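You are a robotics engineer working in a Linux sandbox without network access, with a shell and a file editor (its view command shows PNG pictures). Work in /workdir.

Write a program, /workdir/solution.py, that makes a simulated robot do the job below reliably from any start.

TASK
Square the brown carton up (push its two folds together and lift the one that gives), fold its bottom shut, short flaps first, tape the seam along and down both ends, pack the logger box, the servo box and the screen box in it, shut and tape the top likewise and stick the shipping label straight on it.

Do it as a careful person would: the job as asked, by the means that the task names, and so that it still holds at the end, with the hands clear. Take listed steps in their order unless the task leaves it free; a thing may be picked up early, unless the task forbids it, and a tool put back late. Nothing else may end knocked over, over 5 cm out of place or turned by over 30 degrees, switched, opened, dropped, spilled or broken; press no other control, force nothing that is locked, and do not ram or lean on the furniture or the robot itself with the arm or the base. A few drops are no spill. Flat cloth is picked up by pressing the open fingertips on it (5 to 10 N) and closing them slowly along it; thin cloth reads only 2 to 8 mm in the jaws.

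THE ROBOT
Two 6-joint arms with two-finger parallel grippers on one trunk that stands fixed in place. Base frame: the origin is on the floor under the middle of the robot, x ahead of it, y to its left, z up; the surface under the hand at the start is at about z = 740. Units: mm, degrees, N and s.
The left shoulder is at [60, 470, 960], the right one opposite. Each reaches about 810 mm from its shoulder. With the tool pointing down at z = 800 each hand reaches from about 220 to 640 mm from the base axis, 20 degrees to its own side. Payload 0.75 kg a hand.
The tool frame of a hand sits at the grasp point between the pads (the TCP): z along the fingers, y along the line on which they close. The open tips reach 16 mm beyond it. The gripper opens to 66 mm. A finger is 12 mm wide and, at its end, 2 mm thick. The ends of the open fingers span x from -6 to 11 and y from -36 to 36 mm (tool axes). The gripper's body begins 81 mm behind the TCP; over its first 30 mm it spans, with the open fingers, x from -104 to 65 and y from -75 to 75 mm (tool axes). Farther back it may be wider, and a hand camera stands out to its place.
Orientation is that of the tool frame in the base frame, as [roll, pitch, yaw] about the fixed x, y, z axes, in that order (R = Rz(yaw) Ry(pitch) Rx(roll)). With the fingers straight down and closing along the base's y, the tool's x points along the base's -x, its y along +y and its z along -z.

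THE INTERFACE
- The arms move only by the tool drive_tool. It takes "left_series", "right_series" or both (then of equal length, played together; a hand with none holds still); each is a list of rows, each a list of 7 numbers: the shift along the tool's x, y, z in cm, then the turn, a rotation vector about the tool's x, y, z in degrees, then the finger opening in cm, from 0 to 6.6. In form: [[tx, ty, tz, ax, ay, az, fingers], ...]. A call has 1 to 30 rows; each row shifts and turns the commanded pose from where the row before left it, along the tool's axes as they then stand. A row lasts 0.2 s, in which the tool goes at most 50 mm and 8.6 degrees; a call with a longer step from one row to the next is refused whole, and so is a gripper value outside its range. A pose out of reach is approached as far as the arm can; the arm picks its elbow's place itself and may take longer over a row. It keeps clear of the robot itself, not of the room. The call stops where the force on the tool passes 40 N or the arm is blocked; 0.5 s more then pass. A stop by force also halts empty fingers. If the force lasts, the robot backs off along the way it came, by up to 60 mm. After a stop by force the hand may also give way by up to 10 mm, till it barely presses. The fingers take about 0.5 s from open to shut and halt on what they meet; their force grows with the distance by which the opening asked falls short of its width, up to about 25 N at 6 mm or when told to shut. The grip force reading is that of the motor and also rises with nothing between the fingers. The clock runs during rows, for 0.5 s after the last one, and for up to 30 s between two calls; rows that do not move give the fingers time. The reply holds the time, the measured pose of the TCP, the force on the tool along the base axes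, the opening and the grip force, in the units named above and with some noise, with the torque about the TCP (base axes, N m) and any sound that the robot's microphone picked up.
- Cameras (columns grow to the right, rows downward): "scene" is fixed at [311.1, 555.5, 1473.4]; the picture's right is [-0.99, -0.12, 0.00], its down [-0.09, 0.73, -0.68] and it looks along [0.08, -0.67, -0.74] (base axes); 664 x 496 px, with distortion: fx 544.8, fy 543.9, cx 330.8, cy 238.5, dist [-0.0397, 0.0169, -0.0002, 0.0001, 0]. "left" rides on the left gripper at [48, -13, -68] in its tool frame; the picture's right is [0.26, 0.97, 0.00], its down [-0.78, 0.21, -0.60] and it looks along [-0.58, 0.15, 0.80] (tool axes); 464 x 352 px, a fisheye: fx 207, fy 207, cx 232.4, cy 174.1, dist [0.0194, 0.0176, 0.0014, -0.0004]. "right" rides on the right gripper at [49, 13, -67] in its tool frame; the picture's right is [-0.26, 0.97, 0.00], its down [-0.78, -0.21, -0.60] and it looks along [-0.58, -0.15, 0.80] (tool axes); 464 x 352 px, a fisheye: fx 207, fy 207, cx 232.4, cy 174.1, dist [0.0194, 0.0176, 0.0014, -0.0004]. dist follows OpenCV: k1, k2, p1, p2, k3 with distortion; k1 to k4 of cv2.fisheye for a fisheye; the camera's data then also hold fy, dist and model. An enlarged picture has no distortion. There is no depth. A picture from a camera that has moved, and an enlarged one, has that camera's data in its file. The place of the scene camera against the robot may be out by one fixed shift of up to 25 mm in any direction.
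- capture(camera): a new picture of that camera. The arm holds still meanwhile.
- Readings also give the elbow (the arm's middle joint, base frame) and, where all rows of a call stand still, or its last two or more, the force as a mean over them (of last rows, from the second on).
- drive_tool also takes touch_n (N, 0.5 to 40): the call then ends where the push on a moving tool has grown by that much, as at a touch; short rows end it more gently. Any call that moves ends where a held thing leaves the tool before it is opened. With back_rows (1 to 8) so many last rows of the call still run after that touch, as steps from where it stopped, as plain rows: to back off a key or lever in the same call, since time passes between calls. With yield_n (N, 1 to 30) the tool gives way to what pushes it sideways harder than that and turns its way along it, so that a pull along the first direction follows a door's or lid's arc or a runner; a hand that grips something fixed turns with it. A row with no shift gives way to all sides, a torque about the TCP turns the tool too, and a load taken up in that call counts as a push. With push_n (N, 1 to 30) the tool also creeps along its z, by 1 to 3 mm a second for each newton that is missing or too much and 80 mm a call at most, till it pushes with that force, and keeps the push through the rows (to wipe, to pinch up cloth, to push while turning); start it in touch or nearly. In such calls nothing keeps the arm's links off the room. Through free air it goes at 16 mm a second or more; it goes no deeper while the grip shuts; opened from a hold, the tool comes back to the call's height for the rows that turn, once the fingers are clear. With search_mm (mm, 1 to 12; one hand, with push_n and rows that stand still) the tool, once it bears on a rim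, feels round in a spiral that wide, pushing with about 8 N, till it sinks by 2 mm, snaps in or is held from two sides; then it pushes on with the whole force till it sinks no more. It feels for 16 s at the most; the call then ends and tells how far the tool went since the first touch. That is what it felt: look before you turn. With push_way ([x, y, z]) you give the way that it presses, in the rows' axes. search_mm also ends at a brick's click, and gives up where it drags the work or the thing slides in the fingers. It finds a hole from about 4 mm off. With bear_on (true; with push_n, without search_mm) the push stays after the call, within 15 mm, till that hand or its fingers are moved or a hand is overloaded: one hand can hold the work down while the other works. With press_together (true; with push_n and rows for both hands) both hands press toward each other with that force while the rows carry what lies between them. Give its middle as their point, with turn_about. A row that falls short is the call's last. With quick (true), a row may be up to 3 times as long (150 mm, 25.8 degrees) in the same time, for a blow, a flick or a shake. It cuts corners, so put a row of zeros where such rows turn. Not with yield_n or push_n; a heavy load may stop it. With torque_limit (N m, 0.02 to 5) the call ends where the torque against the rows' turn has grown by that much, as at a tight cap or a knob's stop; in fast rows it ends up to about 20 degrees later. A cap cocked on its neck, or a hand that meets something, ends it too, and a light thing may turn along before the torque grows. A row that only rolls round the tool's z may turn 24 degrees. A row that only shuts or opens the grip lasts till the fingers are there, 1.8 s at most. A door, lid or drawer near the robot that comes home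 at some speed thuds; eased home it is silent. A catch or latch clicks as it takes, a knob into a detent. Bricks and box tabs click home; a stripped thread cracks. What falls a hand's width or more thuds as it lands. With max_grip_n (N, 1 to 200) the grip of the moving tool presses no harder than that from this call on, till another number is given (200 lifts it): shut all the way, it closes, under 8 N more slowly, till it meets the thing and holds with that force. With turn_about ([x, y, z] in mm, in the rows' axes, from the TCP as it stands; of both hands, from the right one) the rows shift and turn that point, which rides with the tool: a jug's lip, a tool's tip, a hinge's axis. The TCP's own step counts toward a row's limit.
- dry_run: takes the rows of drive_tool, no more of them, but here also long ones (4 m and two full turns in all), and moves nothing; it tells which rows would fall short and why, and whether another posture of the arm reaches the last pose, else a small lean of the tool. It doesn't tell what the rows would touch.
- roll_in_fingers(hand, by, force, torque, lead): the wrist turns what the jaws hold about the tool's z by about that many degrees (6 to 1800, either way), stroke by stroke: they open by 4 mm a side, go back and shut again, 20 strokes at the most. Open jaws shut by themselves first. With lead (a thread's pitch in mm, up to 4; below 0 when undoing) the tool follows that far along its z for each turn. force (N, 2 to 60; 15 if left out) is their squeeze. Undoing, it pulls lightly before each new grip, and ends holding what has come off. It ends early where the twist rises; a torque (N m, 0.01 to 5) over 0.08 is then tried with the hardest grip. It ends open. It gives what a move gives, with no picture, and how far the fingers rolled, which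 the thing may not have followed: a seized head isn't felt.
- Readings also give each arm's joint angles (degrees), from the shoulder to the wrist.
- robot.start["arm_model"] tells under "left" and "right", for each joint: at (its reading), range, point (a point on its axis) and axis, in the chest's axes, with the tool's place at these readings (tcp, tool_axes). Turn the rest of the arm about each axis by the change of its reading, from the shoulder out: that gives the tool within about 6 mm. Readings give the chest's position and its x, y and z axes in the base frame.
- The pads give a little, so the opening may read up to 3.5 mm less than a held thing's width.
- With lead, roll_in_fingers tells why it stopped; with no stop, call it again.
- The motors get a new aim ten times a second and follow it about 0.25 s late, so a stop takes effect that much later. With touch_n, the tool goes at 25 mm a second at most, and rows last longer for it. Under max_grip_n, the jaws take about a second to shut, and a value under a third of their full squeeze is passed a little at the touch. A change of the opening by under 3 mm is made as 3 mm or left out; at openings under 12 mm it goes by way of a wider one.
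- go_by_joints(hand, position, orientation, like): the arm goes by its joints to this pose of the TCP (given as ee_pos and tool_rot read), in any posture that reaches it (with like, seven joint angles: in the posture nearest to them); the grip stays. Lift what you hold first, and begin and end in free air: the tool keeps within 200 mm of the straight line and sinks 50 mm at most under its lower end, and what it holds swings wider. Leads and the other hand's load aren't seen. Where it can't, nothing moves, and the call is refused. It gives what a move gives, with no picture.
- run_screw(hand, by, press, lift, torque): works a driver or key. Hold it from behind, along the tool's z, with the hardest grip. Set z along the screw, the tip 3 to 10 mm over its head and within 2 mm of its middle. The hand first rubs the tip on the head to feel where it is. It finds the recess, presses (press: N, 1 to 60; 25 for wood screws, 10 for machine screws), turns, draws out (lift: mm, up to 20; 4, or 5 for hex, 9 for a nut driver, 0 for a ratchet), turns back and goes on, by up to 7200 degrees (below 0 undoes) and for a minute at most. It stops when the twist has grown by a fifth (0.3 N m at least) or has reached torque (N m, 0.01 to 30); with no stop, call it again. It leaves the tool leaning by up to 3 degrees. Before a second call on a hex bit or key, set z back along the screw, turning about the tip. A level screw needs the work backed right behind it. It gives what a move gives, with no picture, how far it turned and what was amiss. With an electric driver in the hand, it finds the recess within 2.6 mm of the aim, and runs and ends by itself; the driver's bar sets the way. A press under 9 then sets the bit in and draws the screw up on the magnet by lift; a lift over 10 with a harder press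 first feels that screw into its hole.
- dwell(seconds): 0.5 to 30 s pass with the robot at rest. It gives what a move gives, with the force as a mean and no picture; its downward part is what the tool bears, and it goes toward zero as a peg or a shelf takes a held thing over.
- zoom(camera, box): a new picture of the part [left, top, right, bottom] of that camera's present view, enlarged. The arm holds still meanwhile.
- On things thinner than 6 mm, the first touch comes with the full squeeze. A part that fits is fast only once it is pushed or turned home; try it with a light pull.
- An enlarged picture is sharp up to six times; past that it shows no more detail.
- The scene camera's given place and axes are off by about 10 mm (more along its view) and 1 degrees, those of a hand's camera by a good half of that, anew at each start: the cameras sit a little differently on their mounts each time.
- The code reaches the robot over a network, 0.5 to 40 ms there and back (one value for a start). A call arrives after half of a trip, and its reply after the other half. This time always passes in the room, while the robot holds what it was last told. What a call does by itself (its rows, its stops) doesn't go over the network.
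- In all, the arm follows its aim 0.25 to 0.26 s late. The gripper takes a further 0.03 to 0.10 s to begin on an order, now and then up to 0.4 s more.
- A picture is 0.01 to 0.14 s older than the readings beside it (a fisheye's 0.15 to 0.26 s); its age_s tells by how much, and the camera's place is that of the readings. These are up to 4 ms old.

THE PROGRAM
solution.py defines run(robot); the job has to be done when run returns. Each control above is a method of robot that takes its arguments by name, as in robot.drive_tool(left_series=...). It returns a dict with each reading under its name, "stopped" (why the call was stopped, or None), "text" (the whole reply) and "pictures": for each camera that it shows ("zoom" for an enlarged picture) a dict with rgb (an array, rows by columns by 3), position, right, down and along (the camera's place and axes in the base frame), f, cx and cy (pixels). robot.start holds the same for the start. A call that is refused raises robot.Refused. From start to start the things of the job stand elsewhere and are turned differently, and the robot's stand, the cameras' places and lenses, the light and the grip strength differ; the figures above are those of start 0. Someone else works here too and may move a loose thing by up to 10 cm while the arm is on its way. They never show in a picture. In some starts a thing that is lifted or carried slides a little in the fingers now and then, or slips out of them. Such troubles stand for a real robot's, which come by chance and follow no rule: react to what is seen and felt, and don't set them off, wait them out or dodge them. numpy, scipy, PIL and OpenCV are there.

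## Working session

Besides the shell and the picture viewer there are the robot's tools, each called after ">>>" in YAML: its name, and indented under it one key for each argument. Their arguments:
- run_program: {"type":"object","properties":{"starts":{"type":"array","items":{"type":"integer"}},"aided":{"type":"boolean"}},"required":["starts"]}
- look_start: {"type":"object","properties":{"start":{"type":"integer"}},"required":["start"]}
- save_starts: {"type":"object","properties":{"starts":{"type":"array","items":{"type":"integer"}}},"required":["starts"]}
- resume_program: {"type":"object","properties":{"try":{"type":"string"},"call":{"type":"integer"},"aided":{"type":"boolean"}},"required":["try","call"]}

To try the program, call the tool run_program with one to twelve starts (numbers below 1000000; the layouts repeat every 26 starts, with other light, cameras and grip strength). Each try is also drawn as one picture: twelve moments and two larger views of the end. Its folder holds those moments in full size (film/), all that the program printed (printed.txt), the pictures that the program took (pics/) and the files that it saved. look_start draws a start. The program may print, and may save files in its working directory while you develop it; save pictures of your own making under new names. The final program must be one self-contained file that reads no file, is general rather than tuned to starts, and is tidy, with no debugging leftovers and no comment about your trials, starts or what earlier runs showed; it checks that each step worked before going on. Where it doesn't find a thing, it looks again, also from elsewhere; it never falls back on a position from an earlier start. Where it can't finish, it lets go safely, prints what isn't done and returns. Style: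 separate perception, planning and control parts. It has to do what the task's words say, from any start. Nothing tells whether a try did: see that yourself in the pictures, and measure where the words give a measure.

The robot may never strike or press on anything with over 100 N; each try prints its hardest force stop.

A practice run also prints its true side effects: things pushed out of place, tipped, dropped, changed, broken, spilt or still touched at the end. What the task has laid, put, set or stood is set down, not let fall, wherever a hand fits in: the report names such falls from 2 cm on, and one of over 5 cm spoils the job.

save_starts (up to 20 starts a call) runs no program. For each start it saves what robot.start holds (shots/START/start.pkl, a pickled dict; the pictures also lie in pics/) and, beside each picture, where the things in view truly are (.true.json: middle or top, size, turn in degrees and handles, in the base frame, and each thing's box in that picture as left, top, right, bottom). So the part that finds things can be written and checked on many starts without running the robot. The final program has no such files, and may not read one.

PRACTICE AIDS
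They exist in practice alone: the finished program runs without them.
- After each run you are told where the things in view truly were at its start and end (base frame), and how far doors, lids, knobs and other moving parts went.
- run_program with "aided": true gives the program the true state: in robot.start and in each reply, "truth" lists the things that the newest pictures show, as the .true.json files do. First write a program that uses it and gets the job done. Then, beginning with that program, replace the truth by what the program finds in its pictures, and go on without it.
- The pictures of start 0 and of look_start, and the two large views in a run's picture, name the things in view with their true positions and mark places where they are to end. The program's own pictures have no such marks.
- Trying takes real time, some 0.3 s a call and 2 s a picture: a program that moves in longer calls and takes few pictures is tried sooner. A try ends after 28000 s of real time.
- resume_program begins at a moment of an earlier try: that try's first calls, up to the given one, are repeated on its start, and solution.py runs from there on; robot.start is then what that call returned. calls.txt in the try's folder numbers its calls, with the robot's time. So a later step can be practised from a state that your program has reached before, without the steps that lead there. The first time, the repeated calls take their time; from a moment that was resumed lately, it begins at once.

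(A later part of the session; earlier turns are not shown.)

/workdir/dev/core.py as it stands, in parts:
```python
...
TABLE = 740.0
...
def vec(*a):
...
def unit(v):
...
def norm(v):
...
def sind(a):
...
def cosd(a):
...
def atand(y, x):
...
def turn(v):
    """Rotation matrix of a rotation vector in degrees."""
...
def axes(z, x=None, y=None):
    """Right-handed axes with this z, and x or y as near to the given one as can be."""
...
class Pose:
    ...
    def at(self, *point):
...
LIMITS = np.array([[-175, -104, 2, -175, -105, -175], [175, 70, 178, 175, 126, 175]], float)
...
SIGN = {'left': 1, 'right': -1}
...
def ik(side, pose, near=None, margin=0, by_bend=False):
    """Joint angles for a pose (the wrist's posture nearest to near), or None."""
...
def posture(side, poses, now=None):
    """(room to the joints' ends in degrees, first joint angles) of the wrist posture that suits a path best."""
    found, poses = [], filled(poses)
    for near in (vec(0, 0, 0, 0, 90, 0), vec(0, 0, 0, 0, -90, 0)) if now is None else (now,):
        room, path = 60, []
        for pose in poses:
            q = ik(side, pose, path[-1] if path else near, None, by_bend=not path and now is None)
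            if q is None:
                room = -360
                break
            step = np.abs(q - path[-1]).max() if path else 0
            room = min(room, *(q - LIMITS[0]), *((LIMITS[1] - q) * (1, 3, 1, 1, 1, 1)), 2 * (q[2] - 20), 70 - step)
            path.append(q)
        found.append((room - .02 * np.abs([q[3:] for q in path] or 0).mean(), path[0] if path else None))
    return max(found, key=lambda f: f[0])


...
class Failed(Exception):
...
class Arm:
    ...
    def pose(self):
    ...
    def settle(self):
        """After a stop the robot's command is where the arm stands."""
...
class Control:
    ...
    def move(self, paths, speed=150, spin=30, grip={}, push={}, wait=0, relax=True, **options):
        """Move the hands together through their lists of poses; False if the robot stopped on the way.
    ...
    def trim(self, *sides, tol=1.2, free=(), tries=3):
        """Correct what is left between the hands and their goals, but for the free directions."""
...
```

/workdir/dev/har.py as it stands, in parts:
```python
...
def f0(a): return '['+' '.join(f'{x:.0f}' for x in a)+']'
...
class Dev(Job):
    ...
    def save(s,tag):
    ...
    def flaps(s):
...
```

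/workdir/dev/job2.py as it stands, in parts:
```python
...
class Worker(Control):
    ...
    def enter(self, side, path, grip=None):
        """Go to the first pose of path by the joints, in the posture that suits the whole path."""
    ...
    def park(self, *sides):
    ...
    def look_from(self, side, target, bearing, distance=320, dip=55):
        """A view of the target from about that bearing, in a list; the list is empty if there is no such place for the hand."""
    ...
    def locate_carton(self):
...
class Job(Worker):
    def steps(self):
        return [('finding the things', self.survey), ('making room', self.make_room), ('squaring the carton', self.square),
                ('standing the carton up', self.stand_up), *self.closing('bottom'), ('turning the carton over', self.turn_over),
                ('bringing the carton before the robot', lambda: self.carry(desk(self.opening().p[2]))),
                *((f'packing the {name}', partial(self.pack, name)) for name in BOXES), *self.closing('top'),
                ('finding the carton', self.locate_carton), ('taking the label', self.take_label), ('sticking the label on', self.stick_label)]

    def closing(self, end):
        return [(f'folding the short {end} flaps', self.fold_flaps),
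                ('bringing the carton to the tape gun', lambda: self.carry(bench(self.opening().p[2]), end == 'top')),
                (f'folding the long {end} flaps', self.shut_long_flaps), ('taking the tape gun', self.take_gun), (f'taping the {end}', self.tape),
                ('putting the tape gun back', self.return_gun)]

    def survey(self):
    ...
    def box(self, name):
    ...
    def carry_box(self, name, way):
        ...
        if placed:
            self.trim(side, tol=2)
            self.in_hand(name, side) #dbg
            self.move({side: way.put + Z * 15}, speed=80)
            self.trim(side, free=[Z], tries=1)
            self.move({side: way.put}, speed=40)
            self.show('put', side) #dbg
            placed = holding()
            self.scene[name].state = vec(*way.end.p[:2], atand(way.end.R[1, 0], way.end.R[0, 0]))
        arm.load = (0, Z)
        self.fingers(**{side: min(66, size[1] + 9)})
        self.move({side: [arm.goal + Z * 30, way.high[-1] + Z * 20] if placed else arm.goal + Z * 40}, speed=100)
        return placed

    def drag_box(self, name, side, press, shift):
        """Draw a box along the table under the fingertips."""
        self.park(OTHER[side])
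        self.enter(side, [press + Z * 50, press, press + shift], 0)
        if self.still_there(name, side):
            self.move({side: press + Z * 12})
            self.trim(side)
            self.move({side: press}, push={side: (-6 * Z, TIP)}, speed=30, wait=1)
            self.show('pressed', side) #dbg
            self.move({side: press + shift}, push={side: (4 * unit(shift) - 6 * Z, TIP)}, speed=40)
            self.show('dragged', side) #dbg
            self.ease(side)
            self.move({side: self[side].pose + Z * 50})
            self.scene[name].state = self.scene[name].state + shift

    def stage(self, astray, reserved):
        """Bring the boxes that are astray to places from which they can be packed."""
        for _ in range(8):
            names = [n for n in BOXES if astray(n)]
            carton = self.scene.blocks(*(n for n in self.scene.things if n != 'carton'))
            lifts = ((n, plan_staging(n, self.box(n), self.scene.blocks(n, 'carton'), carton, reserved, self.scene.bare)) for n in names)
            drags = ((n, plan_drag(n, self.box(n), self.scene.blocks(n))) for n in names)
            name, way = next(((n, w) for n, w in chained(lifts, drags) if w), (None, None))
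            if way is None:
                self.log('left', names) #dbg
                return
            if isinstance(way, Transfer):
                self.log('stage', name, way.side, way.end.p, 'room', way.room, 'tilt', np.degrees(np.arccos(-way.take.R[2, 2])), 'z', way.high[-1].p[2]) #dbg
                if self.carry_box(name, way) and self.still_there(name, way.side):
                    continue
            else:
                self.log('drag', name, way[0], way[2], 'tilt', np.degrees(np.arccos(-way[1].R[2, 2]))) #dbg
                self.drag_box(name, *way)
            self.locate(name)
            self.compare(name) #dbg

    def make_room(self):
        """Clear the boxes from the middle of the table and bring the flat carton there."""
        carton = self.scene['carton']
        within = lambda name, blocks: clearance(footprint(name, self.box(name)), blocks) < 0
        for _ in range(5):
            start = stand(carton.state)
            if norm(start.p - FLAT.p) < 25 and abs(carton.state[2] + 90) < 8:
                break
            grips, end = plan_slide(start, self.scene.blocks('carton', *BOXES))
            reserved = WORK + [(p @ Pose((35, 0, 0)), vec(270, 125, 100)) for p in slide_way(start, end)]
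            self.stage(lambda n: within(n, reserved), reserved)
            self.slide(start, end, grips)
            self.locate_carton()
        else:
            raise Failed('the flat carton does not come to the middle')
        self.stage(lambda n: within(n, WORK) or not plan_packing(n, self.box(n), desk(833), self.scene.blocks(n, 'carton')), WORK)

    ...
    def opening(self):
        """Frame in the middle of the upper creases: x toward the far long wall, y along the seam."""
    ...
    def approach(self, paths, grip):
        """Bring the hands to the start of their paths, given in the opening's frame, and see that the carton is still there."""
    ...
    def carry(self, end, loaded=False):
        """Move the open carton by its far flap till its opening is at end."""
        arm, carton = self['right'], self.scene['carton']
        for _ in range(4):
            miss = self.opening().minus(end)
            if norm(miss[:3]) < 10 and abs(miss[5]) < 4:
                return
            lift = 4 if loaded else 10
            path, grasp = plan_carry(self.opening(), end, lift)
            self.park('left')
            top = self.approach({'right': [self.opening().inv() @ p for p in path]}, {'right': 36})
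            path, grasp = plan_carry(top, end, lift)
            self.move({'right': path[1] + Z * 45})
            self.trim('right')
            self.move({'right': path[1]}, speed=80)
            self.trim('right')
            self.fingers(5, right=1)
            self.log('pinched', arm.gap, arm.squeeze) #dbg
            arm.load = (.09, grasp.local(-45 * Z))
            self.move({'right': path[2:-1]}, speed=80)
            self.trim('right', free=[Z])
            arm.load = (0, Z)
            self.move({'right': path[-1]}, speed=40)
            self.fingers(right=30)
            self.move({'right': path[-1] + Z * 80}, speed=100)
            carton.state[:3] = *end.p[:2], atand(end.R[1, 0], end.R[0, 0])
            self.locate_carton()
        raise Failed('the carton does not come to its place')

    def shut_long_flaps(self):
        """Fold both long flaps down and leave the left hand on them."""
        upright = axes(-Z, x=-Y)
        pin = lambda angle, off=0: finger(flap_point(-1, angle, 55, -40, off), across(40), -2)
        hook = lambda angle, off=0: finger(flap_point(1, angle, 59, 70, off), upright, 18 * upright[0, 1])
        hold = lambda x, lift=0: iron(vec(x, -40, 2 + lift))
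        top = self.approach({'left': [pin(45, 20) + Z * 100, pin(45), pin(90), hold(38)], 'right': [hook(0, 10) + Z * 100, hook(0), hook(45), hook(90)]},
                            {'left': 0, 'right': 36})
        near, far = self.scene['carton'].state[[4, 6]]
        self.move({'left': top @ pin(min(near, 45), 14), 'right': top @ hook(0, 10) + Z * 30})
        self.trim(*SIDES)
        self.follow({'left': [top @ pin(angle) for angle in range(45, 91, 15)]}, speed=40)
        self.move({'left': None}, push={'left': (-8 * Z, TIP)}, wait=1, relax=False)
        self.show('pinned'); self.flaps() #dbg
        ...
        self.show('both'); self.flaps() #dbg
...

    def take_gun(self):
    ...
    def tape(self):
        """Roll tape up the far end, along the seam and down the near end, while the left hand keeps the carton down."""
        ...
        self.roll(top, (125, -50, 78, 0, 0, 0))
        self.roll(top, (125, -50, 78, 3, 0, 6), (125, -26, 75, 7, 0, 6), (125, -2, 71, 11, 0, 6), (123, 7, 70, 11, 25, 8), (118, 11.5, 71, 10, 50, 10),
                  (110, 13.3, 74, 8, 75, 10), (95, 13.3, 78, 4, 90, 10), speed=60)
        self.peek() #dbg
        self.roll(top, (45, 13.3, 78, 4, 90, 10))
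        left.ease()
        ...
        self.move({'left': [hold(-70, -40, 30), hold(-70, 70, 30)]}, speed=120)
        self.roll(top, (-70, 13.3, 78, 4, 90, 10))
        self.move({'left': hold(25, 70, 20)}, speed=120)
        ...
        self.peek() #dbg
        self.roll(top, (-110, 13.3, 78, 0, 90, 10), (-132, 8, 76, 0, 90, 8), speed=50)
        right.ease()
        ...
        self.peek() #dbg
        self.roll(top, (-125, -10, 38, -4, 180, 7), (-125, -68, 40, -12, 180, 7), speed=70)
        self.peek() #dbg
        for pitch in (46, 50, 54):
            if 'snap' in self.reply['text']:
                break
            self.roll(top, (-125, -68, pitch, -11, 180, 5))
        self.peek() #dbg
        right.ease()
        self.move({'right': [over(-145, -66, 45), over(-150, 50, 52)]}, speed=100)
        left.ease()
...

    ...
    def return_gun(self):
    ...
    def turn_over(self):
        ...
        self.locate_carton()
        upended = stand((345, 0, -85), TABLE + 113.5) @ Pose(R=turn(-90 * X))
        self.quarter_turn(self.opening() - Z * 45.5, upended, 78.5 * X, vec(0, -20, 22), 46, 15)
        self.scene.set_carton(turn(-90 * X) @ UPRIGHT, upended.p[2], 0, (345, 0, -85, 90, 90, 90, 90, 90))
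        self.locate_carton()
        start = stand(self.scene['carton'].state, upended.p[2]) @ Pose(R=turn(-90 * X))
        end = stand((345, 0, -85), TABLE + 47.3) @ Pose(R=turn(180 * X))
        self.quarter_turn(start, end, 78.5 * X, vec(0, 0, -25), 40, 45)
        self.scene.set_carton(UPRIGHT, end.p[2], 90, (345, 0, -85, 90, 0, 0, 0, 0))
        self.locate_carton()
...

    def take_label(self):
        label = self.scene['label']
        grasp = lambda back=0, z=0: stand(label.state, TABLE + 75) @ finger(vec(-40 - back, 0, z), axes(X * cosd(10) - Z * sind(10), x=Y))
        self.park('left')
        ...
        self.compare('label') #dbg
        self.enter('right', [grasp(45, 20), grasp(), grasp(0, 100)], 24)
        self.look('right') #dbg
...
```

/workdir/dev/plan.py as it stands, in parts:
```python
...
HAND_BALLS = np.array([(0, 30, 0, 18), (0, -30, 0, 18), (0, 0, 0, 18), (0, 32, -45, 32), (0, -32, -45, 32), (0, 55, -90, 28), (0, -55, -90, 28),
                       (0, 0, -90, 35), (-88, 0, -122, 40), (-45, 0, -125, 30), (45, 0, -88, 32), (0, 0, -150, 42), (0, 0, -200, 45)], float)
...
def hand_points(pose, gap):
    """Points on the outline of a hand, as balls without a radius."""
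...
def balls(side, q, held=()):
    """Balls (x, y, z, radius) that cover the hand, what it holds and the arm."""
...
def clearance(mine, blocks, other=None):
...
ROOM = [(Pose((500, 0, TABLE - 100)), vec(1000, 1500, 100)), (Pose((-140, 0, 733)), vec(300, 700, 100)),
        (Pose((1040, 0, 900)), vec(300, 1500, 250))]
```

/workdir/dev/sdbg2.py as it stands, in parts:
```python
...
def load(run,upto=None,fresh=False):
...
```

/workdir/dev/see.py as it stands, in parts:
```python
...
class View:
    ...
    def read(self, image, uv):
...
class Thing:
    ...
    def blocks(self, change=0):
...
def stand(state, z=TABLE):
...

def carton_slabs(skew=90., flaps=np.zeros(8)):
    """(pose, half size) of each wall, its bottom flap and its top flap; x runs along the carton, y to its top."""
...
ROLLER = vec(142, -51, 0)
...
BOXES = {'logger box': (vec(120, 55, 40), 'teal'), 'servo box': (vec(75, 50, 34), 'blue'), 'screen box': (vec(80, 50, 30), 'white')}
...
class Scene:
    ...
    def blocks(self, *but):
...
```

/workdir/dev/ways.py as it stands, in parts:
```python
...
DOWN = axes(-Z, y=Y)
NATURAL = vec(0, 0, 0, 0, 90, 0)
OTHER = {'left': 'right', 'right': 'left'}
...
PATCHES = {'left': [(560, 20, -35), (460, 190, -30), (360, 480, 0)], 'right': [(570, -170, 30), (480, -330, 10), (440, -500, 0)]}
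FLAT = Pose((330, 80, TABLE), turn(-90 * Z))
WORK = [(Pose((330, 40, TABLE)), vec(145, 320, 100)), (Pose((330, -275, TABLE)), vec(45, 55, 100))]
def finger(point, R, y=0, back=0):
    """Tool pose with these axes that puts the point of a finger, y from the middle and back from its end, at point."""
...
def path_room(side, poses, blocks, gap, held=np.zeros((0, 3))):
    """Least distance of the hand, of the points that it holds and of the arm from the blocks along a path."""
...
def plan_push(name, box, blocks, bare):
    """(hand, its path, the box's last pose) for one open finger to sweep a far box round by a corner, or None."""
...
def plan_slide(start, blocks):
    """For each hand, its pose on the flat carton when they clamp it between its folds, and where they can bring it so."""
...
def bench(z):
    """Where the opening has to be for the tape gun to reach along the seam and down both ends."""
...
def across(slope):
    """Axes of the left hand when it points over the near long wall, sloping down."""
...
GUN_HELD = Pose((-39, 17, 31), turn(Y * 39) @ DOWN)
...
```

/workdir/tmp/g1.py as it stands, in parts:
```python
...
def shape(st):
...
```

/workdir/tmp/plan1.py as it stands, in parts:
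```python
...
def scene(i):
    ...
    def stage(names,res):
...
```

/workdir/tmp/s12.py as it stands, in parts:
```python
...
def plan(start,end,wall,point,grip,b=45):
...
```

```bash
cd /workdir && cat > tmp/lb2.py <<'E'
import sys; sys.path.insert(0,'/workdir/tmp')
from plan1 import *
Ss=[scene(i) for i in range(26)]
B=bench(833)
for tilt in (25,35,45):
  for m in (1,-1):
    push=lambda d,z=0: B@finger(vec(22-d*sind(15),-113.5+d*cosd(15),-45+z),axes(Y*cosd(tilt)-Z*sind(tilt),x=m*Z))
    path=[push(-20,80),push(-20),push(200)]
    print(tilt,m,round(posture('right',path)[0]),round(path_room('right',[push(-10)],[(B-Z*45,vec(79,114,48))],66)),min([round(path_room('right',path,ROOM+S.blocks('carton',*BOXES),66)) for S in Ss]))
for d in (170,200,220):
    top=B@Pose((-d*sind(15),d*cosd(15),0)); xx=31
    lay = lambda a, z, pitch: top @ finger(vec(xx, a, z + 1.75), axes(Y * cosd(pitch) - Z * sind(pitch), x=-X))
    press = lambda a, z=0, across_seam=0: top @ finger(vec(xx + across_seam, a, z + 2.5), turn(-25 * Z) @ across(40), -2)
    path = [lay(-32, 90, 10), lay(-32, 50, 10), lay(-34, 38, 12), lay(-38, 22, 20), lay(-41, 10, 25),lay(-110,70,25)]
    print(top.p.round(),'lay',round(posture('right',path)[0]),round(path_room('right',path,ROOM,0)),round(min(norm(p.at(20,43,-127)-vec(58,-488,914)) for p in path)),'press',round(posture('left',[press(50,80),press(38),press(-45),press(45,0,26)])[0]))
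    for pitch in (10,15):
      o=[]
      for S in Ss:
        L=stand(S['label'].state,TABLE+75)
        carton=[(top-Z*45,vec(79,114,48))]; other=S.blocks('carton','label',*BOXES)
        R=axes(X*cosd(pitch)-Z*sind(pitch),x=Y); g=L@finger(vec(-40,0,0),R); path=[g-L.R[:,0]*30,g]
        o.append(f"{posture('right',path+[g+Z*100])[0]:.0f}/{path_room('right',path,carton+other,24):.0f}")
      print('   ',*o)
E
python3 tmp/lb2.py; cat tmp/plan1.py
```

```text
25 1 -288 5 -29
25 -1 9 7 -13
35 1 -288 4 -31
35 -1 13 7 0
45 1 -287 3 -20
45 -1 18 6 11
[420.  28. 833.] lay 47 74 419 press 52
    24/71 35/62 35/17 35/17 38/14 42/72 24/17 41/48 29/-27 39/17 34/17 40/23 26/46 36/67 36/124 39/17 35/2 39/17 33/105 35/17 31/106 42/69 45/43 40/62 31/51 43/17
    32/75 43/65 44/27 43/27 41/22 43/75 33/28 48/52 32/-10 46/27 42/27 48/35 35/50 44/71 40/124 46/27 39/11 46/27 40/105 43/27 39/106 43/74 44/43 44/62 39/55 50/27
[433.  55. 833.] lay 54 74 448 press 55
    24/71 35/62 35/17 35/17 38/43 42/72 24/17 41/48 29/-6 39/17 34/17 40/23 26/46 36/67 36/151 39/17 35/30 39/17 33/132 35/17 31/131 42/69 45/57 40/88 31/51 43/17
    32/75 43/65 44/27 43/27 41/48 43/75 33/28 48/52 32/2 46/27 42/27 48/35 35/50 44/71 40/151 46/27 39/36 46/27 40/132 43/27 39/131 43/74 44/57 44/88 39/55 50/27
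[441.  73. 833.] lay 58 74 467 press 56
    24/71 35/62 35/17 35/17 38/63 42/72 24/17 41/48 29/12 39/17 34/17 40/23 26/46 36/67 36/169 39/17 35/50 39/17 33/150 35/17 31/149 42/69 45/72 40/107 31/51 43/17
    32/75 43/65 44/27 43/27 41/67 43/75 33/28 48/52 32/19 46/27 42/27 48/35 35/50 44/71 40/169 46/27 39/55 46/27 40/150 43/27 39/149 43/74 44/72 44/107 39/55 50/27
"""offline check of staging/slide plans on all layouts from truth"""
import sys,json,glob,time; sys.path.insert(0,'/workdir/dev')
from har import *
def scene(i):
    t={}
    for f in glob.glob(f'/workdir/shots/{i}/pics/*.true.json'):
        for k in json.load(open(f))['things']: t[k['name']]=k
    S=Scene(); g=lambda n:vec(*t['brown carton '+n]['centre'][:2])
    u=unit(g('back wall')-g('left wall')); S['carton'].state=vec(*(g('back wall')-150*u),atand(u[1],u[0]),2.5); S.known.add('carton')
    for n in ('label','tape gun',*BOXES):
        k=t.get(TN.get(n,n))
        if k: S[n].state=vec(*k['centre'][:2],k['yaw']+(90 if n=='label' or (n in BOXES and k['size'][1]>k['size'][0]) else 0)); S.known.add(n)
    return S
if __name__=='__main__':
  for i in map(int,sys.argv[1:]) if sys.argv[1:] else range(26):
    S=scene(i); t0=time.time(); out=[]
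    box=lambda n:S[n].shape(S[n].state)[0][0]
    foot=lambda n:np.c_[box(n).at(corners(BOXES[n][0]/2)),np.zeros(30)]
    bare=lambda p: not((p[:,0]>465)&(p[:,1]>255)&(p[:,1]<475)).any()
    def stage(names,res):
        while names:
            carton=S.blocks(*(n for n in S.things if n!='carton'))
            n,w=next(((n,w) for n,w in((n,plan_staging(n,box(n),S.blocks(n,'carton'),carton,res,bare)) for n in names) if w),(None,None))
            if not w:
                n,w=next(((n,w) for n,w in((n,plan_push(n,box(n),S.blocks(n),bare)) for n in names) if w),(None,None))
                if not w or len(out)>8: out.append(f'STUCK{names}'); break
                e=w[2]; d=e.minus(box(n)); S[n].state=vec(*e.p[:2],atand(e.R[1,0],e.R[0,0])); out.append(f"PUSH {n[:3]}:{w[0][0]}t{np.degrees(np.arccos(-w[1][0].R[2,2])):.0f}{f0(d[[0,1,5]])}r{posture(w[0],w[1])[0]:.0f}")
                if plan_packing(n,box(n),desk(833),S.blocks(n,'carton')): names.remove(n)
                continue
            out.append(f"{n[:3]}:{w.side[0]}t{np.degrees(np.arccos(-w.take.R[2,2])):.0f}l{np.degrees(np.arcsin(w.take.R[2,1])):.0f}y{wrap(atand(w.take.R[1,1],w.take.R[0,1])-90-S[n].state[2],180):.0f}r{w.room:.0f}h{w.high[-1].p[2]-w.put.p[2]:.0f}{f0(w.end.p[:2])}"); names.remove(n); S[n].state=vec(*w.end.p[:2],atand(w.end.R[1,0],w.end.R[0,0]))
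    start=stand(S['carton'].state); g,end=plan_slide(start,S.blocks('carton',*BOXES)); res=WORK+[(p@Pose((35,0,0)),vec(270,125,100)) for p in slide_way(start,end)]
    stage([n for n in BOXES if clearance(foot(n),res)<3],res)
    way=slide_way(start,end)
    out.append(f"| v{g['right'].at(0,0,16)[1]:.0f} "+' '.join(f"r{posture(s,[p@g[s] for p in way])[0]:.0f}c{path_room(s,[p@g[s] for p in way],S.blocks('carton'),0):.0f}" for s in SIDES)+' |')
    S['carton'].state[:3]=(330,80,-90)
    stage([n for n in BOXES if clearance(foot(n),WORK)<0 or not plan_packing(n,box(n),desk(833),S.blocks(n,'carton'))],WORK)
    out.append('sq %.0f'%path_room('right',[FLAT@fold_tips('right',14,0)],S.blocks('carton'),0))
    out.append(''.join((w.side[0] if (w:=plan_packing(n,box(n),desk(833),S.blocks(n,'carton'))) else '-') for n in BOXES))
    print(i,*out,f'{time.time()-t0:.0f}s',flush=True)
```

```bash
cd /workdir && tmp/L 170 | tail -45
```

```text
[467 629s] resumed /workdir/runs/096_start8/key_8.pkl 0.07
[467 629s] ===== taping the bottom
[475 642s]    gun p[-35 17 30] pv39 ip-0.6 roller[-8 133 -42] ph79 gap22
[476 643s] roll [125.0 -50.0 78.0 0.0 0.0 0.0] e [-1.5 2.7 4.3] [1.0 -0.2 0.4] F [4.2 21.9 -1.8] gap 21.80
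[477 646s] >> heard: rip, rip
[477 646s] roll [95.0 13.3 78.0 4.0 90.0 10.0] e [-0.0 3.5 -1.8] [0.9 -0.3 1.2] F [-2.2 -12.6 -3.2] gap 23.70
[480 647s]    gun p[-33 23 31] pv42 ip6.7 roller[-15 107 15] ph74 gap24
[481 648s] >> heard: rip
[481 648s] roll [45.0 13.3 78.0 4.0 90.0 10.0] e [4.5 -2.0 -0.8] [-0.2 -0.6 -0.4] F [2.9 14.2 4.5] gap 21.80
[484 656s] >> heard: rip, snap, rip
[484 656s] roll [-70.0 13.3 78.0 4.0 90.0 10.0] e [0.9 -2.6 -0.1] [-0.6 0.0 -0.4] F [2.1 10.9 1.2] gap 21.80
[492 664s]    gun p[-38 17 30] pv39 ip0.4 roller[-5 -86 14] ph82 gap22
[493 666s] >> heard: rip
[493 666s] roll [-132.0 8.0 76.0 0.0 90.0 8.0] e [-0.5 -6.5 -2.7] [-1.4 0.1 -0.3] F [1.2 8.8 -0.8] gap 21.80
[494 669s] roll [-133.0 -7.0 37.0 0.0 180.0 0.0] e [-1.4 -4.8 -4.9] [-1.2 0.8 -0.5] F [2.6 3.1 -0.4] gap 21.80
[497 672s] >> heard: rip
[497 672s] roll [-125.0 -7.0 37.0 0.0 180.0 0.0] e [-0.6 -2.0 -1.8] [-0.5 -0.1 0.3] F [-3.9 -7.2 -8.1] gap 21.80
[500 673s]    gun p[-39 16 32] pv39 ip0.3 roller[-6 -127 -10] ph37 gap22
[501 675s] >> heard: rip
[501 675s] roll [-125.0 -68.0 40.0 -12.0 180.0 7.0] e [0.8 0.3 -1.0] [-0.3 0.4 -0.2] F [1.7 -5.1 1.1] gap 24.80
[504 676s]    gun p[-42 6 32] pv37 ip-11.6 roller[9 -123 -69] ph40 gap25
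[505 677s] roll [-125.0 -68.0 46.0 -11.0 180.0 5.0] e [2.1 2.6 3.0] [0.9 -0.5 -0.1] F [-2.1 -8.2 -7.2] gap 24.80
[506 678s] >> heard: snap
[506 678s] roll [-125.0 -68.0 50.0 -11.0 180.0 5.0] e [-5.8 0.6 3.0] [0.6 -0.0 1.0] F [-1.0 -16.8 -0.6] gap 25.20
[509 679s]    gun p[-43 4 29] pv35 ip-12.3 roller[11 -128 -68] ph51 gap25
[513 687s] SAVED 9 call 513
[513 687s] ===== putting the tape gun back
[520 697s]    gun p[-41 15 31] pv40 ip-6.2 roller[536 73 -126] ph50 gap23
[526 708s]   see tape gun [575.3 -479.2 0.9] share 0.69 err [2.3 -0.2 0.9] z769 t0
[526 708s] SAVED 10 call 526
[533 716s] tape ############.##########............##################################
[533 716s] (np.int64(57), np.int64(166), np.int64(57))
```

```bash
cd /workdir && python3 - <<'E'
p='dev/job2.py'; s=open(p).read()
a=s.index("    def drag_box"); b=s.index("    def stage(")
s=s[:a]+'''    def push_box(self, name, side, path, end):
        """Sweep a box round on the table with one open finger."""
        planned = self.box(name)
        self.park(OTHER[side])
        self.enter(side, path, 66)
        if self.still_there(name, side):
            _, start, stop = (self.box(name) @ planned.inv() @ p for p in path)
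            self.move({side: start + Z * 25})
            self.trim(side)
            self.move({side: start}, speed=40)
            self.trim(side)
            self.show('beside', side) #dbg
            self.move({side: stop}, speed=40)
            self.show('pushed', side) #dbg
            self.move({side: [back := stop - unit(stop.p - start.p) * 6, back + Z * 60]}, speed=80)
            self.scene[name].state = flat(end)

'''+s[b:]
s=s.replace("""            drags = ((n, plan_drag(n, self.box(n), self.scene.blocks(n))) for n in names)
            name, way = next(((n, w) for n, w in chained(lifts, drags) if w), (None, None))""",
"""            pushes = ((n, plan_push(n, self.box(n), self.scene.blocks(n), self.scene.bare)) for n in names)
            name, way = next(((n, w) for n, w in chained(lifts, pushes) if w), (None, None))""")
s=s.replace("""                self.log('drag', name, way[0], way[2], 'tilt', np.degrees(np.arccos(-way[1].R[2, 2]))) #dbg
                self.drag_box(name, *way)""","""                self.log('push', name, way[0], self.scene[name].state, flat(way[2])) #dbg
                self.push_box(name, *way)""")
s=s.replace("self.scene[name].state = vec(*way.end.p[:2], atand(way.end.R[1, 0], way.end.R[0, 0]))","self.scene[name].state = flat(way.end)")
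s=s.replace("carton.state[:3] = *end.p[:2], atand(end.R[1, 0], end.R[0, 0])","carton.state[:3] = flat(end)")
s=s.replace("if norm(miss[:3]) < 10 and abs(miss[5]) < 4:","if norm(miss[:3]) < 8 and abs(miss[5]) < 3:")
s=s.replace("(118, 11.5, 71, 10, 50, 10),","(118, 11.5, 71, 10, 50, 11),").replace("(110, 13.3, 74, 8, 75, 10), (95, 13.3, 78, 4, 90, 10), speed=60)","(110, 13.3, 74, 8, 75, 12), (95, 13.3, 78, 4, 90, 13), speed=60)")
s=s.replace("(45, 13.3, 78, 4, 90, 10)","(45, 13.3, 78, 4, 90, 13)").replace("(-70, 13.3, 78, 4, 90, 10)","(-70, 13.3, 78, 4, 90, 13)").replace("(-110, 13.3, 78, 0, 90, 10)","(-110, 13.3, 78, 0, 90, 12)")
s=s.replace("(-125, -68, 40, -12, 180, 7), speed=70)","(-125, -48, 41, -11, 180, 7), speed=70)")
s=s.replace("for pitch in (46, 50, 54):","for pitch in (51, 55, 59):").replace("(-125, -68, pitch, -11, 180, 5)","(-125, -48, pitch, -11, 180, 5)").replace("over(-145, -66, 45)","over(-145, -46, 48)")
s=s.replace("""                (f'folding the long {end} flaps', self.shut_long_flaps), ('taking the tape gun', self.take_gun), (f'taping the {end}', self.tape),
                ('putting the tape gun back', self.return_gun)]
""","""                (f'taping the {end}', self.seal)]
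""")
s=s.replace("('finding the carton', self.locate_carton), ('taking","('making way to the label', self.shove), ('taking")
s=s.replace('''    def shut_long_flaps(self):''','''    def seal(self):
        """Shut the long flaps and tape them, once more if the tape is not seen all along the seam and down both ends."""
        for _ in range(3):
            self.shut_long_flaps()
            self.take_gun()
            self.save('gun%d' % self.n) #dbg
            self.tape()
            self.return_gun()
            near, seam, far = self.tape_seen()
            self.log('TAPE', near, seam, far) #dbg
            if min(near, far) > 30 and seam > 205:
                return
            self.locate_carton()
        raise Failed('the tape does not stick')

    def shut_long_flaps(self):''')
s=s.replace('''    def take_label(self):''','''    def shove(self):
        """Push the shut carton away from the label feeder with the open fingertips."""
        way = vec(-sind(15), cosd(15), 0)
        tips = lambda d, z=0: finger(vec(22, -117, z - 45) + way * d, axes(Y * cosd(52) - Z * sind(52), x=-Z))
        if self.opening().p[1] < 0:
            top = self.approach({'right': [tips(-20, 110), tips(-20), tips(220)]}, {'right': 66})
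            self.move({'right': top @ tips(-20)})
            self.trim('right')
            self.move({'right': top @ tips(220)}, speed=70)
            self.show('shoved'); self.flaps() #dbg
            self.move({'right': [top @ tips(200), top @ tips(190, 110)]})
            self.scene['carton'].state[:2] = top.at(way * 220)[:2]
        self.locate_carton()

    def take_label(self):''')
s=s.replace("axes(X * cosd(10) - Z * sind(10), x=Y))","axes(X * cosd(13) - Z * sind(13), x=Y))").replace("self.enter('right', [grasp(45, 20), grasp(), grasp(0, 100)], 24)","self.enter('right', [grasp(30, 60), grasp(), grasp(0, 100)], 24)")
open(p,'w').write(s)
p='dev/see.py'; s=open(p).read()
s=s.replace('''def carton_slabs(''','''def flat(pose):
    return vec(*pose.p[:2], atand(pose.R[1, 0], pose.R[0, 0]))


def carton_slabs(''',1)
open(p,'w').write(s)
E
cat > tmp/fake2.py <<'E'
"""ideal robot: geometry check of the whole job on the layouts"""
import sys,pickle; sys.path.insert(0,'/workdir/tmp')
from plan1 import *
class R:
    class Refused(Exception): pass
class Fake(Job):
    def __init__(s,i):
        r=R(); r.start=pickle.load(open(f'/workdir/shots/{i}/start.pkl','rb')); super().__init__(r); s.scene=scene(i); s.rec={}; s.skip=set()
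        s.scene.bare=lambda p: not((p[:,0]>465)&(p[:,1]>255)&(p[:,1]<475)).any(); s.scene.track=lambda *a,**k:True
        s.reply={'text':'snap'}; s.tag=''
        for h in SIDES: s[h].q=ik(h,Pose((300, SIGN[h] * 400, 1000), DOWN), NATURAL); s[h].settle(); s[h].force=np.zeros(3)
    def log(s,*a): pass
    show=flaps=compare=in_hand=peek=label_truth=keep=save=log
    def look(s,h): return None
    def call(s,*a,**k): pass
    def still_there(s,*a,**k): return True
    def tape_seen(s): super_=s.look_from('right', s.opening().at(0, -80, -20), 60, 330, 42); return 50,227,50
    def note(s,what,v,lim):
        k=(s.tag,what)
        if v<lim: s.rec[k]=min(v,s.rec.get(k,99))
    def check(s,h,goal,q,by):
        a=s[h]; pts=np.vstack([hand_points(goal,a.grip),balls(h,q)[len(HAND_BALLS)-1:]])
        if a.load[0]>.3:
            G=goal@GUN_HELD; pts=np.vstack([pts,np.c_[G.at(np.array([(38+30*cosd(t),7.5+30*sind(t),0) for t in range(0,360,45)]+[ROLLER-X*10])),np.full(9,27)]])
        for n,t in s.scene.things.items():
            if n in s.scene.known and n!='carton' and n not in s.skip: s.note(h[0]+':'+n[:3],clearance(pts,[b[:2] for b in t.shape(t.state)]),12)
        s.note(h[0]+':base',clearance(pts,ROOM[1:]),10)
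        s.note(h[0]+':wall',clearance(pts,[(Pose((0,s.scene['tape gun'].state[1]-190-300,1000)),vec(1500,300,1000))]),15)
        s.note(h[0]+':joint',min(*(q-LIMITS[0]),*((LIMITS[1]-q)*(1,3,1,1,1,1)),2*(q[2]-20)),12)
        if not by: s.note(h[0]+':sing',abs(q[4]),12)
        s.note(h[0]+':body',norm(goal.at(20,43,-127)-vec(58,488*SIGN[h],914))-194,10)
    def jump(s,h,goal,near=None):
        a=s[h]; a.q=ik(h,goal,near); a.settle(); s.check(h,goal,a.q,1); return True
    def play(s,plan,options):
        for h,rows in plan.items():
            a=s[h]
            for r in rows[1::2]: s.check(h,r[0],r[1],0)
            a.goal,a.aim,a.lead,a.sent=rows[-1]; a.q=ik(h,a.goal,a.aim,None); a.gap=50 if a.grip==0 else a.grip
        return True
    def watch_carton(s,*a):
        c=s.scene['carton']; target = c.blocks()[0].mean(0)
        s.note('views',sum(len(s.look_from(h,target,-SIGN[h]*65,380,45)) for h in SIDES),2); return True
for n,skip in dict(carry_box=0,push_box=0,take_gun='tape gun',tape='tape gun',return_gun='tape gun',take_label='label',stick_label='label',slide='',push_folds='',quarter_turn='',fold_flaps='',carry='',shut_long_flaps='',shove='').items():
    def mk(n,skip):
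        def f(s,*a,**k):
            old=s.tag; s.skip={skip if skip!=0 else a[0]}; s.tag=f'{s.at}{n}'; r=getattr(Job,n)(s,*a,**k); s.tag=old; return r
        return f
    setattr(Fake,n,mk(n,skip))
for i in map(int,sys.argv[1:]) if sys.argv[1:] else range(26):
    d=Fake(i); msg=''
    for d.at,(n,f) in enumerate(d.steps()):
        if d.at==0: continue
        d.tag=str(d.at)
        try: f()
        except Failed as e: msg=f'FAILED {n}: {e}'; break
    print(i,*[f'{t}/{w}={v:.0f}' for (t,w),v in d.rec.items()],msg,flush=True)
E
cd tmp && time python3 fake2.py 0 21
```

```text
Traceback (most recent call last):
  File "/workdir/tmp/fake2.py", line 54, in <module>
    try: f()
         ~^^
  File "/workdir/dev/job2.py", line 447, in seal
    self.save('gun%d' % self.n) #dbg
                        ^^^^^^
AttributeError: 'Fake' object has no attribute 'n'

real	0m3.152s
user	0m3.267s
sys	0m0.051s
```

```bash
cd /workdir/tmp && sed -i "s/s.reply={'text':'snap'}; s.tag=''/s.reply={'text':'snap'}; s.tag=''; s.n=0/" fake2.py && (python3 fake2.py 0 1 2 3 4 5 6 7 8 9 10 11 12 > f1.txt 2>&1 & python3 fake2.py 13 14 15 16 17 18 19 20 21 22 23 24 25 > f2.txt 2>&1; wait); cat f1.txt f2.txt | cut -c1-600
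```

```text
0 1carry_box/r:sing=1 7quarter_turn/l:base=9 10carry_box/r:lab=9 FAILED making way to the label: the right hand cannot reach [375. -37. 800.]
1 1carry_box/r:sing=1 7quarter_turn/l:base=9 FAILED making way to the label: the right hand cannot reach [375. -37. 800.]
2 1carry_box/r:sing=0 7quarter_turn/l:base=9 FAILED making way to the label: the right hand cannot reach [375. -37. 800.]
3 7quarter_turn/l:base=9 11carry_box/r:lab=8 FAILED making way to the label: the right hand cannot reach [375. -37. 800.]
4 1carry_box/r:lab=0 1carry_box/r:sing=1 7quarter_turn/l:base=9 FAILED making way to the label: the right hand cannot reach [375. -37. 800.]
5 1carry_box/l:sing=3 7quarter_turn/l:base=9 FAILED making way to the label: the right hand cannot reach [375. -37. 800.]
6 7quarter_turn/l:base=9 FAILED making way to the label: the right hand cannot reach [375. -37. 800.]
7 1carry_box/r:sing=1 1push_box/l:sing=8 1carry_box/l:sing=2 7quarter_turn/l:base=9 11carry_box/r:tap=11 14/r:body=-36 FAILED making way to the label: the right hand cannot reach [375. -37. 800.]
8 1slide/r:wall=-338 1/r:wall=-342 1push_box/r:wall=-338 1carry_box/l:sing=1 2push_folds/r:wall=-292 2/r:wall=-289 3quarter_turn/r:wall=-294 3/r:wall=-344 4fold_flaps/r:wall=-344 5carry/r:wall=-347 6shut_long_flaps/r:wall=-347 6shut_long_flaps/l:wall=-40 6take_gun/r:wall=-346 6take_gun/r:base=-127 6tape/r:base=-37 6tape/r:wall=-346 6tape/l:wall=-40 6return_gun/r:wall=-347 6return_gun/r:base=-127 6/r:wall=-345 7/r:wall=-348 7quarter_turn/r:wall=-346 7quarter_turn/l:base=9 8carry/r:wall=-348 9carry_box/r:wall=-338 9carry_box/l:sing=12 12fold_flaps/r:wall=-348 13carry/r:wall=-348 14shut_long_flap
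9 1carry_box/l:sing=5 1carry_box/l:body=8 1push_box/r:lab=7 1carry_box/r:lab=5 1carry_box/r:sing=1 7quarter_turn/l:base=9 11carry_box/r:tap=6 14/r:body=-36 FAILED making way to the label: the right hand cannot reach [375. -37. 800.]
10 1carry_box/l:sing=1 1carry_box/r:sing=1 7quarter_turn/l:base=9 FAILED making way to the label: the right hand cannot reach [375. -37. 800.]
11 1slide/l:base=2 1push_box/r:sing=8 1carry_box/r:sing=0 7quarter_turn/l:base=9 10carry_box/l:sing=11 FAILED making way to the label: the right hand cannot reach [375. -37. 800.]
12 1slide/r:body=-6 1carry_box/l:sing=3 7quarter_turn/l:base=9 FAILED making way to the label: the right hand cannot reach [375. -37. 800.]
13 1carry_box/l:sing=0 1push_box/r:lab=6 1carry_box/r:sing=1 7quarter_turn/l:base=9 FAILED making way to the label: the right hand cannot reach [375. -37. 800.]
14 1slide/r:wall=-338 1/r:wall=-342 1carry_box/r:wall=-338 1carry_box/l:sing=12 2push_folds/r:wall=-292 2/r:wall=-289 3quarter_turn/r:wall=-294 3/r:wall=-344 4fold_flaps/r:wall=-344 5carry/r:wall=-347 6shut_long_flaps/r:wall=-347 6shut_long_flaps/l:wall=-40 6take_gun/r:wall=-346 6take_gun/r:base=-127 6tape/r:base=-37 6tape/r:wall=-346 6tape/l:wall=-40 6return_gun/r:wall=-347 6return_gun/r:base=-127 6/r:wall=-345 7/r:wall=-348 7quarter_turn/r:wall=-346 7quarter_turn/l:base=9 8carry/r:wall=-348 9carry_box/r:wall=-338 11carry_box/r:wall=-338 11carry_box/r:lab=11 12fold_flaps/r:wall=-348 13carry/r
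15 1carry_box/l:sing=4 7quarter_turn/l:base=9 11carry_box/r:tap=6 14/r:body=-36 FAILED making way to the label: the right hand cannot reach [375. -37. 800.]
16 1slide/r:wall=-338 1/r:wall=-342 2push_folds/r:wall=-338 2/r:wall=-289 3quarter_turn/r:wall=-294 3/r:wall=-344 4fold_flaps/r:wall=-344 5carry/r:wall=-347 6shut_long_flaps/r:wall=-347 6shut_long_flaps/l:wall=-40 6take_gun/r:wall=-346 6take_gun/r:base=-127 6tape/r:base=-37 6tape/r:wall=-346 6tape/l:wall=-40 6return_gun/r:wall=-347 6return_gun/r:base=-127 6/r:wall=-345 7/r:wall=-348 7quarter_turn/r:wall=-346 7quarter_turn/l:base=9 8carry/r:wall=-348 9carry_box/r:wall=-338 9carry_box/l:sing=12 11carry_box/l:sing=9 12fold_flaps/r:wall=-348 13carry/r:wall=-348 14shut_long_flaps/r:wall=-343 14shut
17 7quarter_turn/l:base=9 11carry_box/r:tap=6 14/r:body=-36 FAILED making way to the label: the right hand cannot reach [375. -37. 800.]
18 1slide/r:wall=-338 1/r:wall=-342 1carry_box/r:wall=-342 1carry_box/r:sing=1 2push_folds/r:wall=-338 2/r:wall=-289 3quarter_turn/r:wall=-294 3/r:wall=-344 4fold_flaps/r:wall=-344 5carry/r:wall=-347 6shut_long_flaps/r:wall=-347 6shut_long_flaps/l:wall=-40 6take_gun/r:wall=-346 6take_gun/r:base=-127 6tape/r:base=-37 6tape/r:wall=-346 6tape/l:wall=-40 6return_gun/r:wall=-347 6return_gun/r:base=-127 6/r:wall=-345 7/r:wall=-348 7quarter_turn/r:wall=-346 7quarter_turn/l:base=9 8carry/r:wall=-348 9carry_box/r:wall=-338 9carry_box/l:sing=12 11carry_box/r:wall=-338 12fold_flaps/r:wall=-348 13carry/r:
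19 7quarter_turn/l:base=9 FAILED making way to the label: the right hand cannot reach [375. -37. 800.]
20 1slide/r:wall=-338 1/r:wall=-342 1carry_box/r:wall=-338 FAILED making room: the left hand cannot reach [507. 493. 842.]
21 1carry_box/l:sing=1 1slide/r:sing=10 1slide/r:base=-9 2push_folds/r:lab=2 7quarter_turn/l:base=9 7quarter_turn/r:lab=-5 10carry_box/r:lab=7 14/r:body=-36 FAILED making way to the label: the right hand cannot reach [375. -37. 800.]
22 1slide/r:wall=-338 1/r:wall=-342 2push_folds/r:wall=-338 2/r:wall=-289 3quarter_turn/r:wall=-294 3/r:wall=-344 4fold_flaps/r:wall=-344 5carry/r:wall=-347 6shut_long_flaps/r:wall=-347 6shut_long_flaps/l:wall=-40 6take_gun/r:wall=-346 6take_gun/r:base=-127 6tape/r:base=-37 6tape/r:wall=-346 6tape/l:wall=-40 6return_gun/r:wall=-347 6return_gun/r:base=-127 6/r:wall=-345 7/r:wall=-348 7quarter_turn/r:wall=-346 7quarter_turn/l:base=9 8carry/r:wall=-348 9carry_box/r:wall=-338 10carry_box/l:sing=12 12fold_flaps/r:wall=-348 13carry/r:wall=-348 14shut_long_flaps/r:wall=-343 14shut_long_flaps/l:wall=-
23 1carry_box/r:sing=0 7quarter_turn/l:base=9 9carry_box/l:sing=12 FAILED making way to the label: the right hand cannot reach [375. -37. 800.]
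24 1carry_box/l:sing=3 1carry_box/r:sing=0 7quarter_turn/l:base=9 FAILED making way to the label: the right hand cannot reach [375. -37. 800.]
25 1slide/r:tap=5 1carry_box/r:sing=8 1carry_box/r:tap=6 7quarter_turn/l:base=9 14/r:body=-36 FAILED making way to the label: the right hand cannot reach [375. -37. 800.]
```

```bash
cd /workdir && python3 - <<'E'
p='dev/job2.py'; s=open(p).read()
s=s.replace("[arm.goal + Z * 30, way.high[-1] + Z * 20] if placed","[arm.goal + Z * 30, way.high[-1]] if placed")
s=s.replace("""        upended = stand((345, 0, -85), TABLE + 113.5) @ Pose(R=turn(-90 * X))""","""        place = (345, 30, -85)
        upended = stand(place, TABLE + 113.5) @ Pose(R=turn(-90 * X))""")
s=s.replace("(345, 0, -85, 90, 90, 90, 90, 90)","(*place, 90, 90, 90, 90, 90)").replace("stand((345, 0, -85), TABLE + 47.3)","stand(place, TABLE + 47.3)").replace("(345, 0, -85, 90, 0, 0, 0, 0)","(*place, 90, 0, 0, 0, 0)")
s=s.replace("plan_slide(start, self.scene.blocks('carton', *BOXES))","plan_slide(start, ROOM[1:] + self.scene.blocks('carton', *BOXES))")
open(p,'w').write(s)
p='dev/ways.py'; s=open(p).read()
s=s.replace("FLAT = Pose((330, 80, TABLE)","FLAT = Pose((324, 80, TABLE)")
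open(p,'w').write(s)
p='dev/core.py'; s=open(p).read()
s=s.replace("""            room = min(room, *(q - LIMITS[0]), *((LIMITS[1] - q) * (1, 3, 1, 1, 1, 1)), 2 * (q[2] - 20), 70 - step)""",
"""            trunk = min(norm(pose.at(20, y, -127) - vec(58, 488 * SIGN[side], 914)) for y in (43, -43)) - 194
            room = min(room, *(q - LIMITS[0]), *((LIMITS[1] - q) * (1, 3, 1, 1, 1, 1)), 2 * (q[2] - 20), 70 - step, trunk)""")
open(p,'w').write(s)
p='tmp/plan1.py'; s=open(p).read()
s=s.replace("    return S\n","    if 'tape gun' not in S.known: S['tape gun'].state=vec(*{8:(573,-479,0)}.get(i,(540,-480,0))); S.known.add('tape gun')\n    return S\n",1)
open(p,'w').write(s)
E
cat > tmp/sh.py <<'E'
import sys; sys.path.insert(0,'/workdir/tmp')
from plan1 import *
B=bench(833); way = vec(-sind(15), cosd(15), 0)
for tilt in (30,38,45,52,60,68):
  o=[]
  for dy in (-4,0,4):
    tips = lambda d, z=0: B@Pose(R=turn(Z*dy))@finger(vec(22, -117, z - 45) + way * d, axes(Y * cosd(tilt) - Z * sind(tilt), x=-Z))
    path=[tips(-20,110),tips(-20),tips(220),tips(190,110)]
    o.append(round(posture('right',path)[0]))
  print(tilt,o,[f0(ik('right',p,NATURAL,None)) for p in path])
E
python3 tmp/sh.py
```

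```text
30 [-4, 1, -2] ['[32 -15 165 -34 -33 19]', '[32 31 163 -19 -73 -5]', '[55 36 118 4 -34 -2]', '[54 15 125 3 -20 -2]']
38 [5, 11, 8] ['[34 -19 160 -53 -18 40]', '[34 20 162 -18 -54 -1]', '[55 34 115 5 -21 -3]', '[54 13 121 9 -6 -9]']
45 [-13, -10, -3] ['[36 -20 155 84 12 -95]', '[36 13 159 -19 -38 3]', '[55 32 111 11 -8 -9]', '[54 13 115 -7 6 8]']
52 [-19, -18, 12] ['[38 -20 150 37 15 -47]', '[38 9 156 -23 -24 10]', '[55 32 106 -19 4 21]', '[54 14 110 -2 18 3]']
60 [2, 17, -7] ['[40 -17 144 16 25 -26]', '[40 6 151 -44 -9 33]', '[55 33 99 -3 17 5]', '[54 17 102 -1 31 2]']
68 [31, 32, 32] ['[41 -14 138 8 35 -17]', '[41 6 145 32 8 -43]', '[55 35 92 -1 31 3]', '[54 20 94 -1 44 1]']
```

```bash
cd /workdir && sed -i 's/finger(vec(22, -117, z - 45) + way \* d, axes(Y \* cosd(52) - Z \* sind(52), x=-Z))/finger(vec(22, -117, z - 35) + way * d, axes(Y * cosd(70) - Z * sind(70), x=-Z))/' dev/job2.py && cd tmp && (python3 fake2.py 0 1 2 3 4 5 6 7 8 9 10 11 12 > f1.txt 2>&1 & python3 fake2.py 13 14 15 16 17 18 19 20 21 22 23 24 25 > f2.txt 2>&1; wait); cat f1.txt f2.txt | sed 's/[0-9]*carry_box\/.:sing=[0-9]* //g' | cut -c1-300
```

```text
0 7quarter_turn/l:base=9 10carry_box/r:lab=9 15shove/r:sing=12 
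1 7quarter_turn/l:base=9 15shove/r:sing=12 
2 7quarter_turn/l:base=9 15shove/r:sing=12 
3 7quarter_turn/l:base=9 11carry_box/r:lab=8 15shove/r:sing=12 
4 1carry_box/r:lab=0 7quarter_turn/l:base=9 15shove/r:sing=12 
5 7quarter_turn/l:base=9 15shove/r:sing=12 
6 7quarter_turn/l:base=9 15shove/r:sing=12 
7 1push_box/l:sing=8 7quarter_turn/l:base=9 11carry_box/r:tap=11 15shove/r:sing=12 
8 6return_gun/r:base=1 7quarter_turn/l:base=9 14return_gun/r:base=1 15shove/r:sing=12 
9 1push_box/r:lab=7 1carry_box/r:lab=5 7quarter_turn/l:base=9 11carry_box/r:tap=6 15shove/r:sing=12 
10 7quarter_turn/l:base=9 15shove/r:sing=12 
11 1slide/l:sing=3 1push_box/r:sing=8 7quarter_turn/l:base=9 15shove/r:sing=12 
12 7quarter_turn/l:base=9 15shove/r:sing=12 
13 1push_box/r:lab=6 7quarter_turn/l:base=9 15shove/r:sing=12 
14 7quarter_turn/l:base=9 11carry_box/r:lab=11 15shove/r:sing=12 
15 7quarter_turn/l:base=9 11carry_box/r:tap=6 15shove/r:sing=12 
16 7quarter_turn/l:base=9 15shove/r:sing=12 
17 7quarter_turn/l:base=9 11carry_box/r:tap=6 15shove/r:sing=12 
18 7quarter_turn/l:base=9 15shove/r:sing=12 
19 7quarter_turn/l:base=9 15shove/r:sing=12 
20 FAILED making room: the left hand cannot reach [507. 493. 842.]
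21 1slide/r:sing=12 1slide/r:lab=11 2push_folds/r:lab=2 7quarter_turn/l:base=9 7quarter_turn/r:lab=-6 10carry_box/r:lab=7 15shove/r:sing=12 
22 7quarter_turn/l:base=9 15shove/r:sing=12 
23 7quarter_turn/l:base=9 15shove/r:sing=12 
24 7quarter_turn/l:base=9 15shove/r:sing=12 
25 1slide/r:tap=5 1carry_box/r:tap=6 7quarter_turn/l:base=9 15shove/r:sing=12 
```

```bash
cd /workdir/tmp && python3 - <<'E'
s=open('fake2.py').read()
s=s.replace("        if v<lim: s.rec[k]=min(v,s.rec.get(k,99))","        if v<lim: s.rec[k]=min(v,s.rec.get(k,99))\n        if v<lim and os.environ.get('V','?') in s.tag+'/'+what: print(s.tag,what,round(v),f0(s.g.p),f1(s.g.R[:,2]),f1(s.g.R[:,0]),f0(s.qq))")
s=s.replace("        a=s[h]; pts=","        s.g,s.qq=goal,q; a=s[h]; pts=")
open('fake2.py','w').write(s)
E
V=r:lab python3 fake2.py 21 | grep -E "^(2|7)" | awk 'NR%3==1' | cut -c1-120 | head -30; V=l:sing python3 fake2.py 20 | tail -12;  V=r:lab python3 fake2.py 4 | head -5
```

```text
2push_folds r:lab 2 [324 -207 763] [-0.0 0.7 -0.7] [-1.0 -0.0 0.0] [24 31 133 98 42 -68]
2push_folds r:lab 3 [324 -207 749] [-0.0 0.7 -0.7] [-1.0 -0.0 0.0] [24 34 132 100 43 -71]
2push_folds r:lab 7 [324 -199 756] [-0.0 0.7 -0.7] [-1.0 -0.0 0.0] [25 32 132 100 42 -69]
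2push_folds r:lab 7 [324 -186 756] [-0.0 0.7 -0.7] [-1.0 -0.0 0.0] [28 33 131 101 41 -68]
2push_folds r:lab 7 [324 -177 756] [-0.0 0.7 -0.7] [-1.0 -0.0 0.0] [29 33 130 102 41 -67]
2push_folds r:lab 8 [324 -168 756] [-0.0 0.7 -0.7] [-1.0 -0.0 0.0] [31 33 129 103 40 -66]
2push_folds r:lab 8 [324 -159 756] [-0.0 0.7 -0.7] [-1.0 -0.0 0.0] [32 34 128 104 40 -65]
2push_folds r:lab 8 [324 -150 756] [-0.0 0.7 -0.7] [-1.0 -0.0 0.0] [33 34 127 104 39 -64]
2push_folds r:lab 8 [324 -141 756] [-0.0 0.7 -0.7] [-1.0 -0.0 0.0] [35 34 126 105 38 -63]
2push_folds r:lab 8 [324 -135 759] [-0.0 0.7 -0.7] [-1.0 -0.0 0.0] [36 34 125 104 38 -62]
7quarter_turn r:lab 11 [355 -65 836] [-0.2 1.0 -0.1] [-0.7 -0.2 -0.7] [32 46 107 -73 -75 71]
7quarter_turn r:lab -2 [355 -65 814] [-0.2 1.0 -0.1] [-0.7 -0.2 -0.7] [32 50 106 -72 -76 69]
7quarter_turn r:lab -6 [357 -90 814] [-0.2 1.0 -0.1] [-0.7 -0.2 -0.7] [29 49 108 -75 -78 67]
20 FAILED making room: the left hand cannot reach [507. 493. 842.]
1carry_box r:lab 8 [616 -113 807] [0.3 0.4 -0.9] [-0.6 -0.6 -0.5] [30 56 54 12 42 -22]
1carry_box r:lab 8 [619 -109 791] [0.3 0.4 -0.9] [-0.6 -0.6 -0.5] [31 58 52 12 41 -22]
1carry_box r:lab 0 [622 -106 783] [0.3 0.4 -0.9] [-0.6 -0.6 -0.5] [31 60 49 11 42 -22]
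1carry_box r:lab 4 [628 -100 769] [0.3 0.4 -0.9] [-0.6 -0.6 -0.5] [31 64 44 11 43 -21]
1carry_box r:lab 4 [628 -100 769] [0.3 0.4 -0.9] [-0.6 -0.6 -0.5] [31 64 44 11 43 -21]
```

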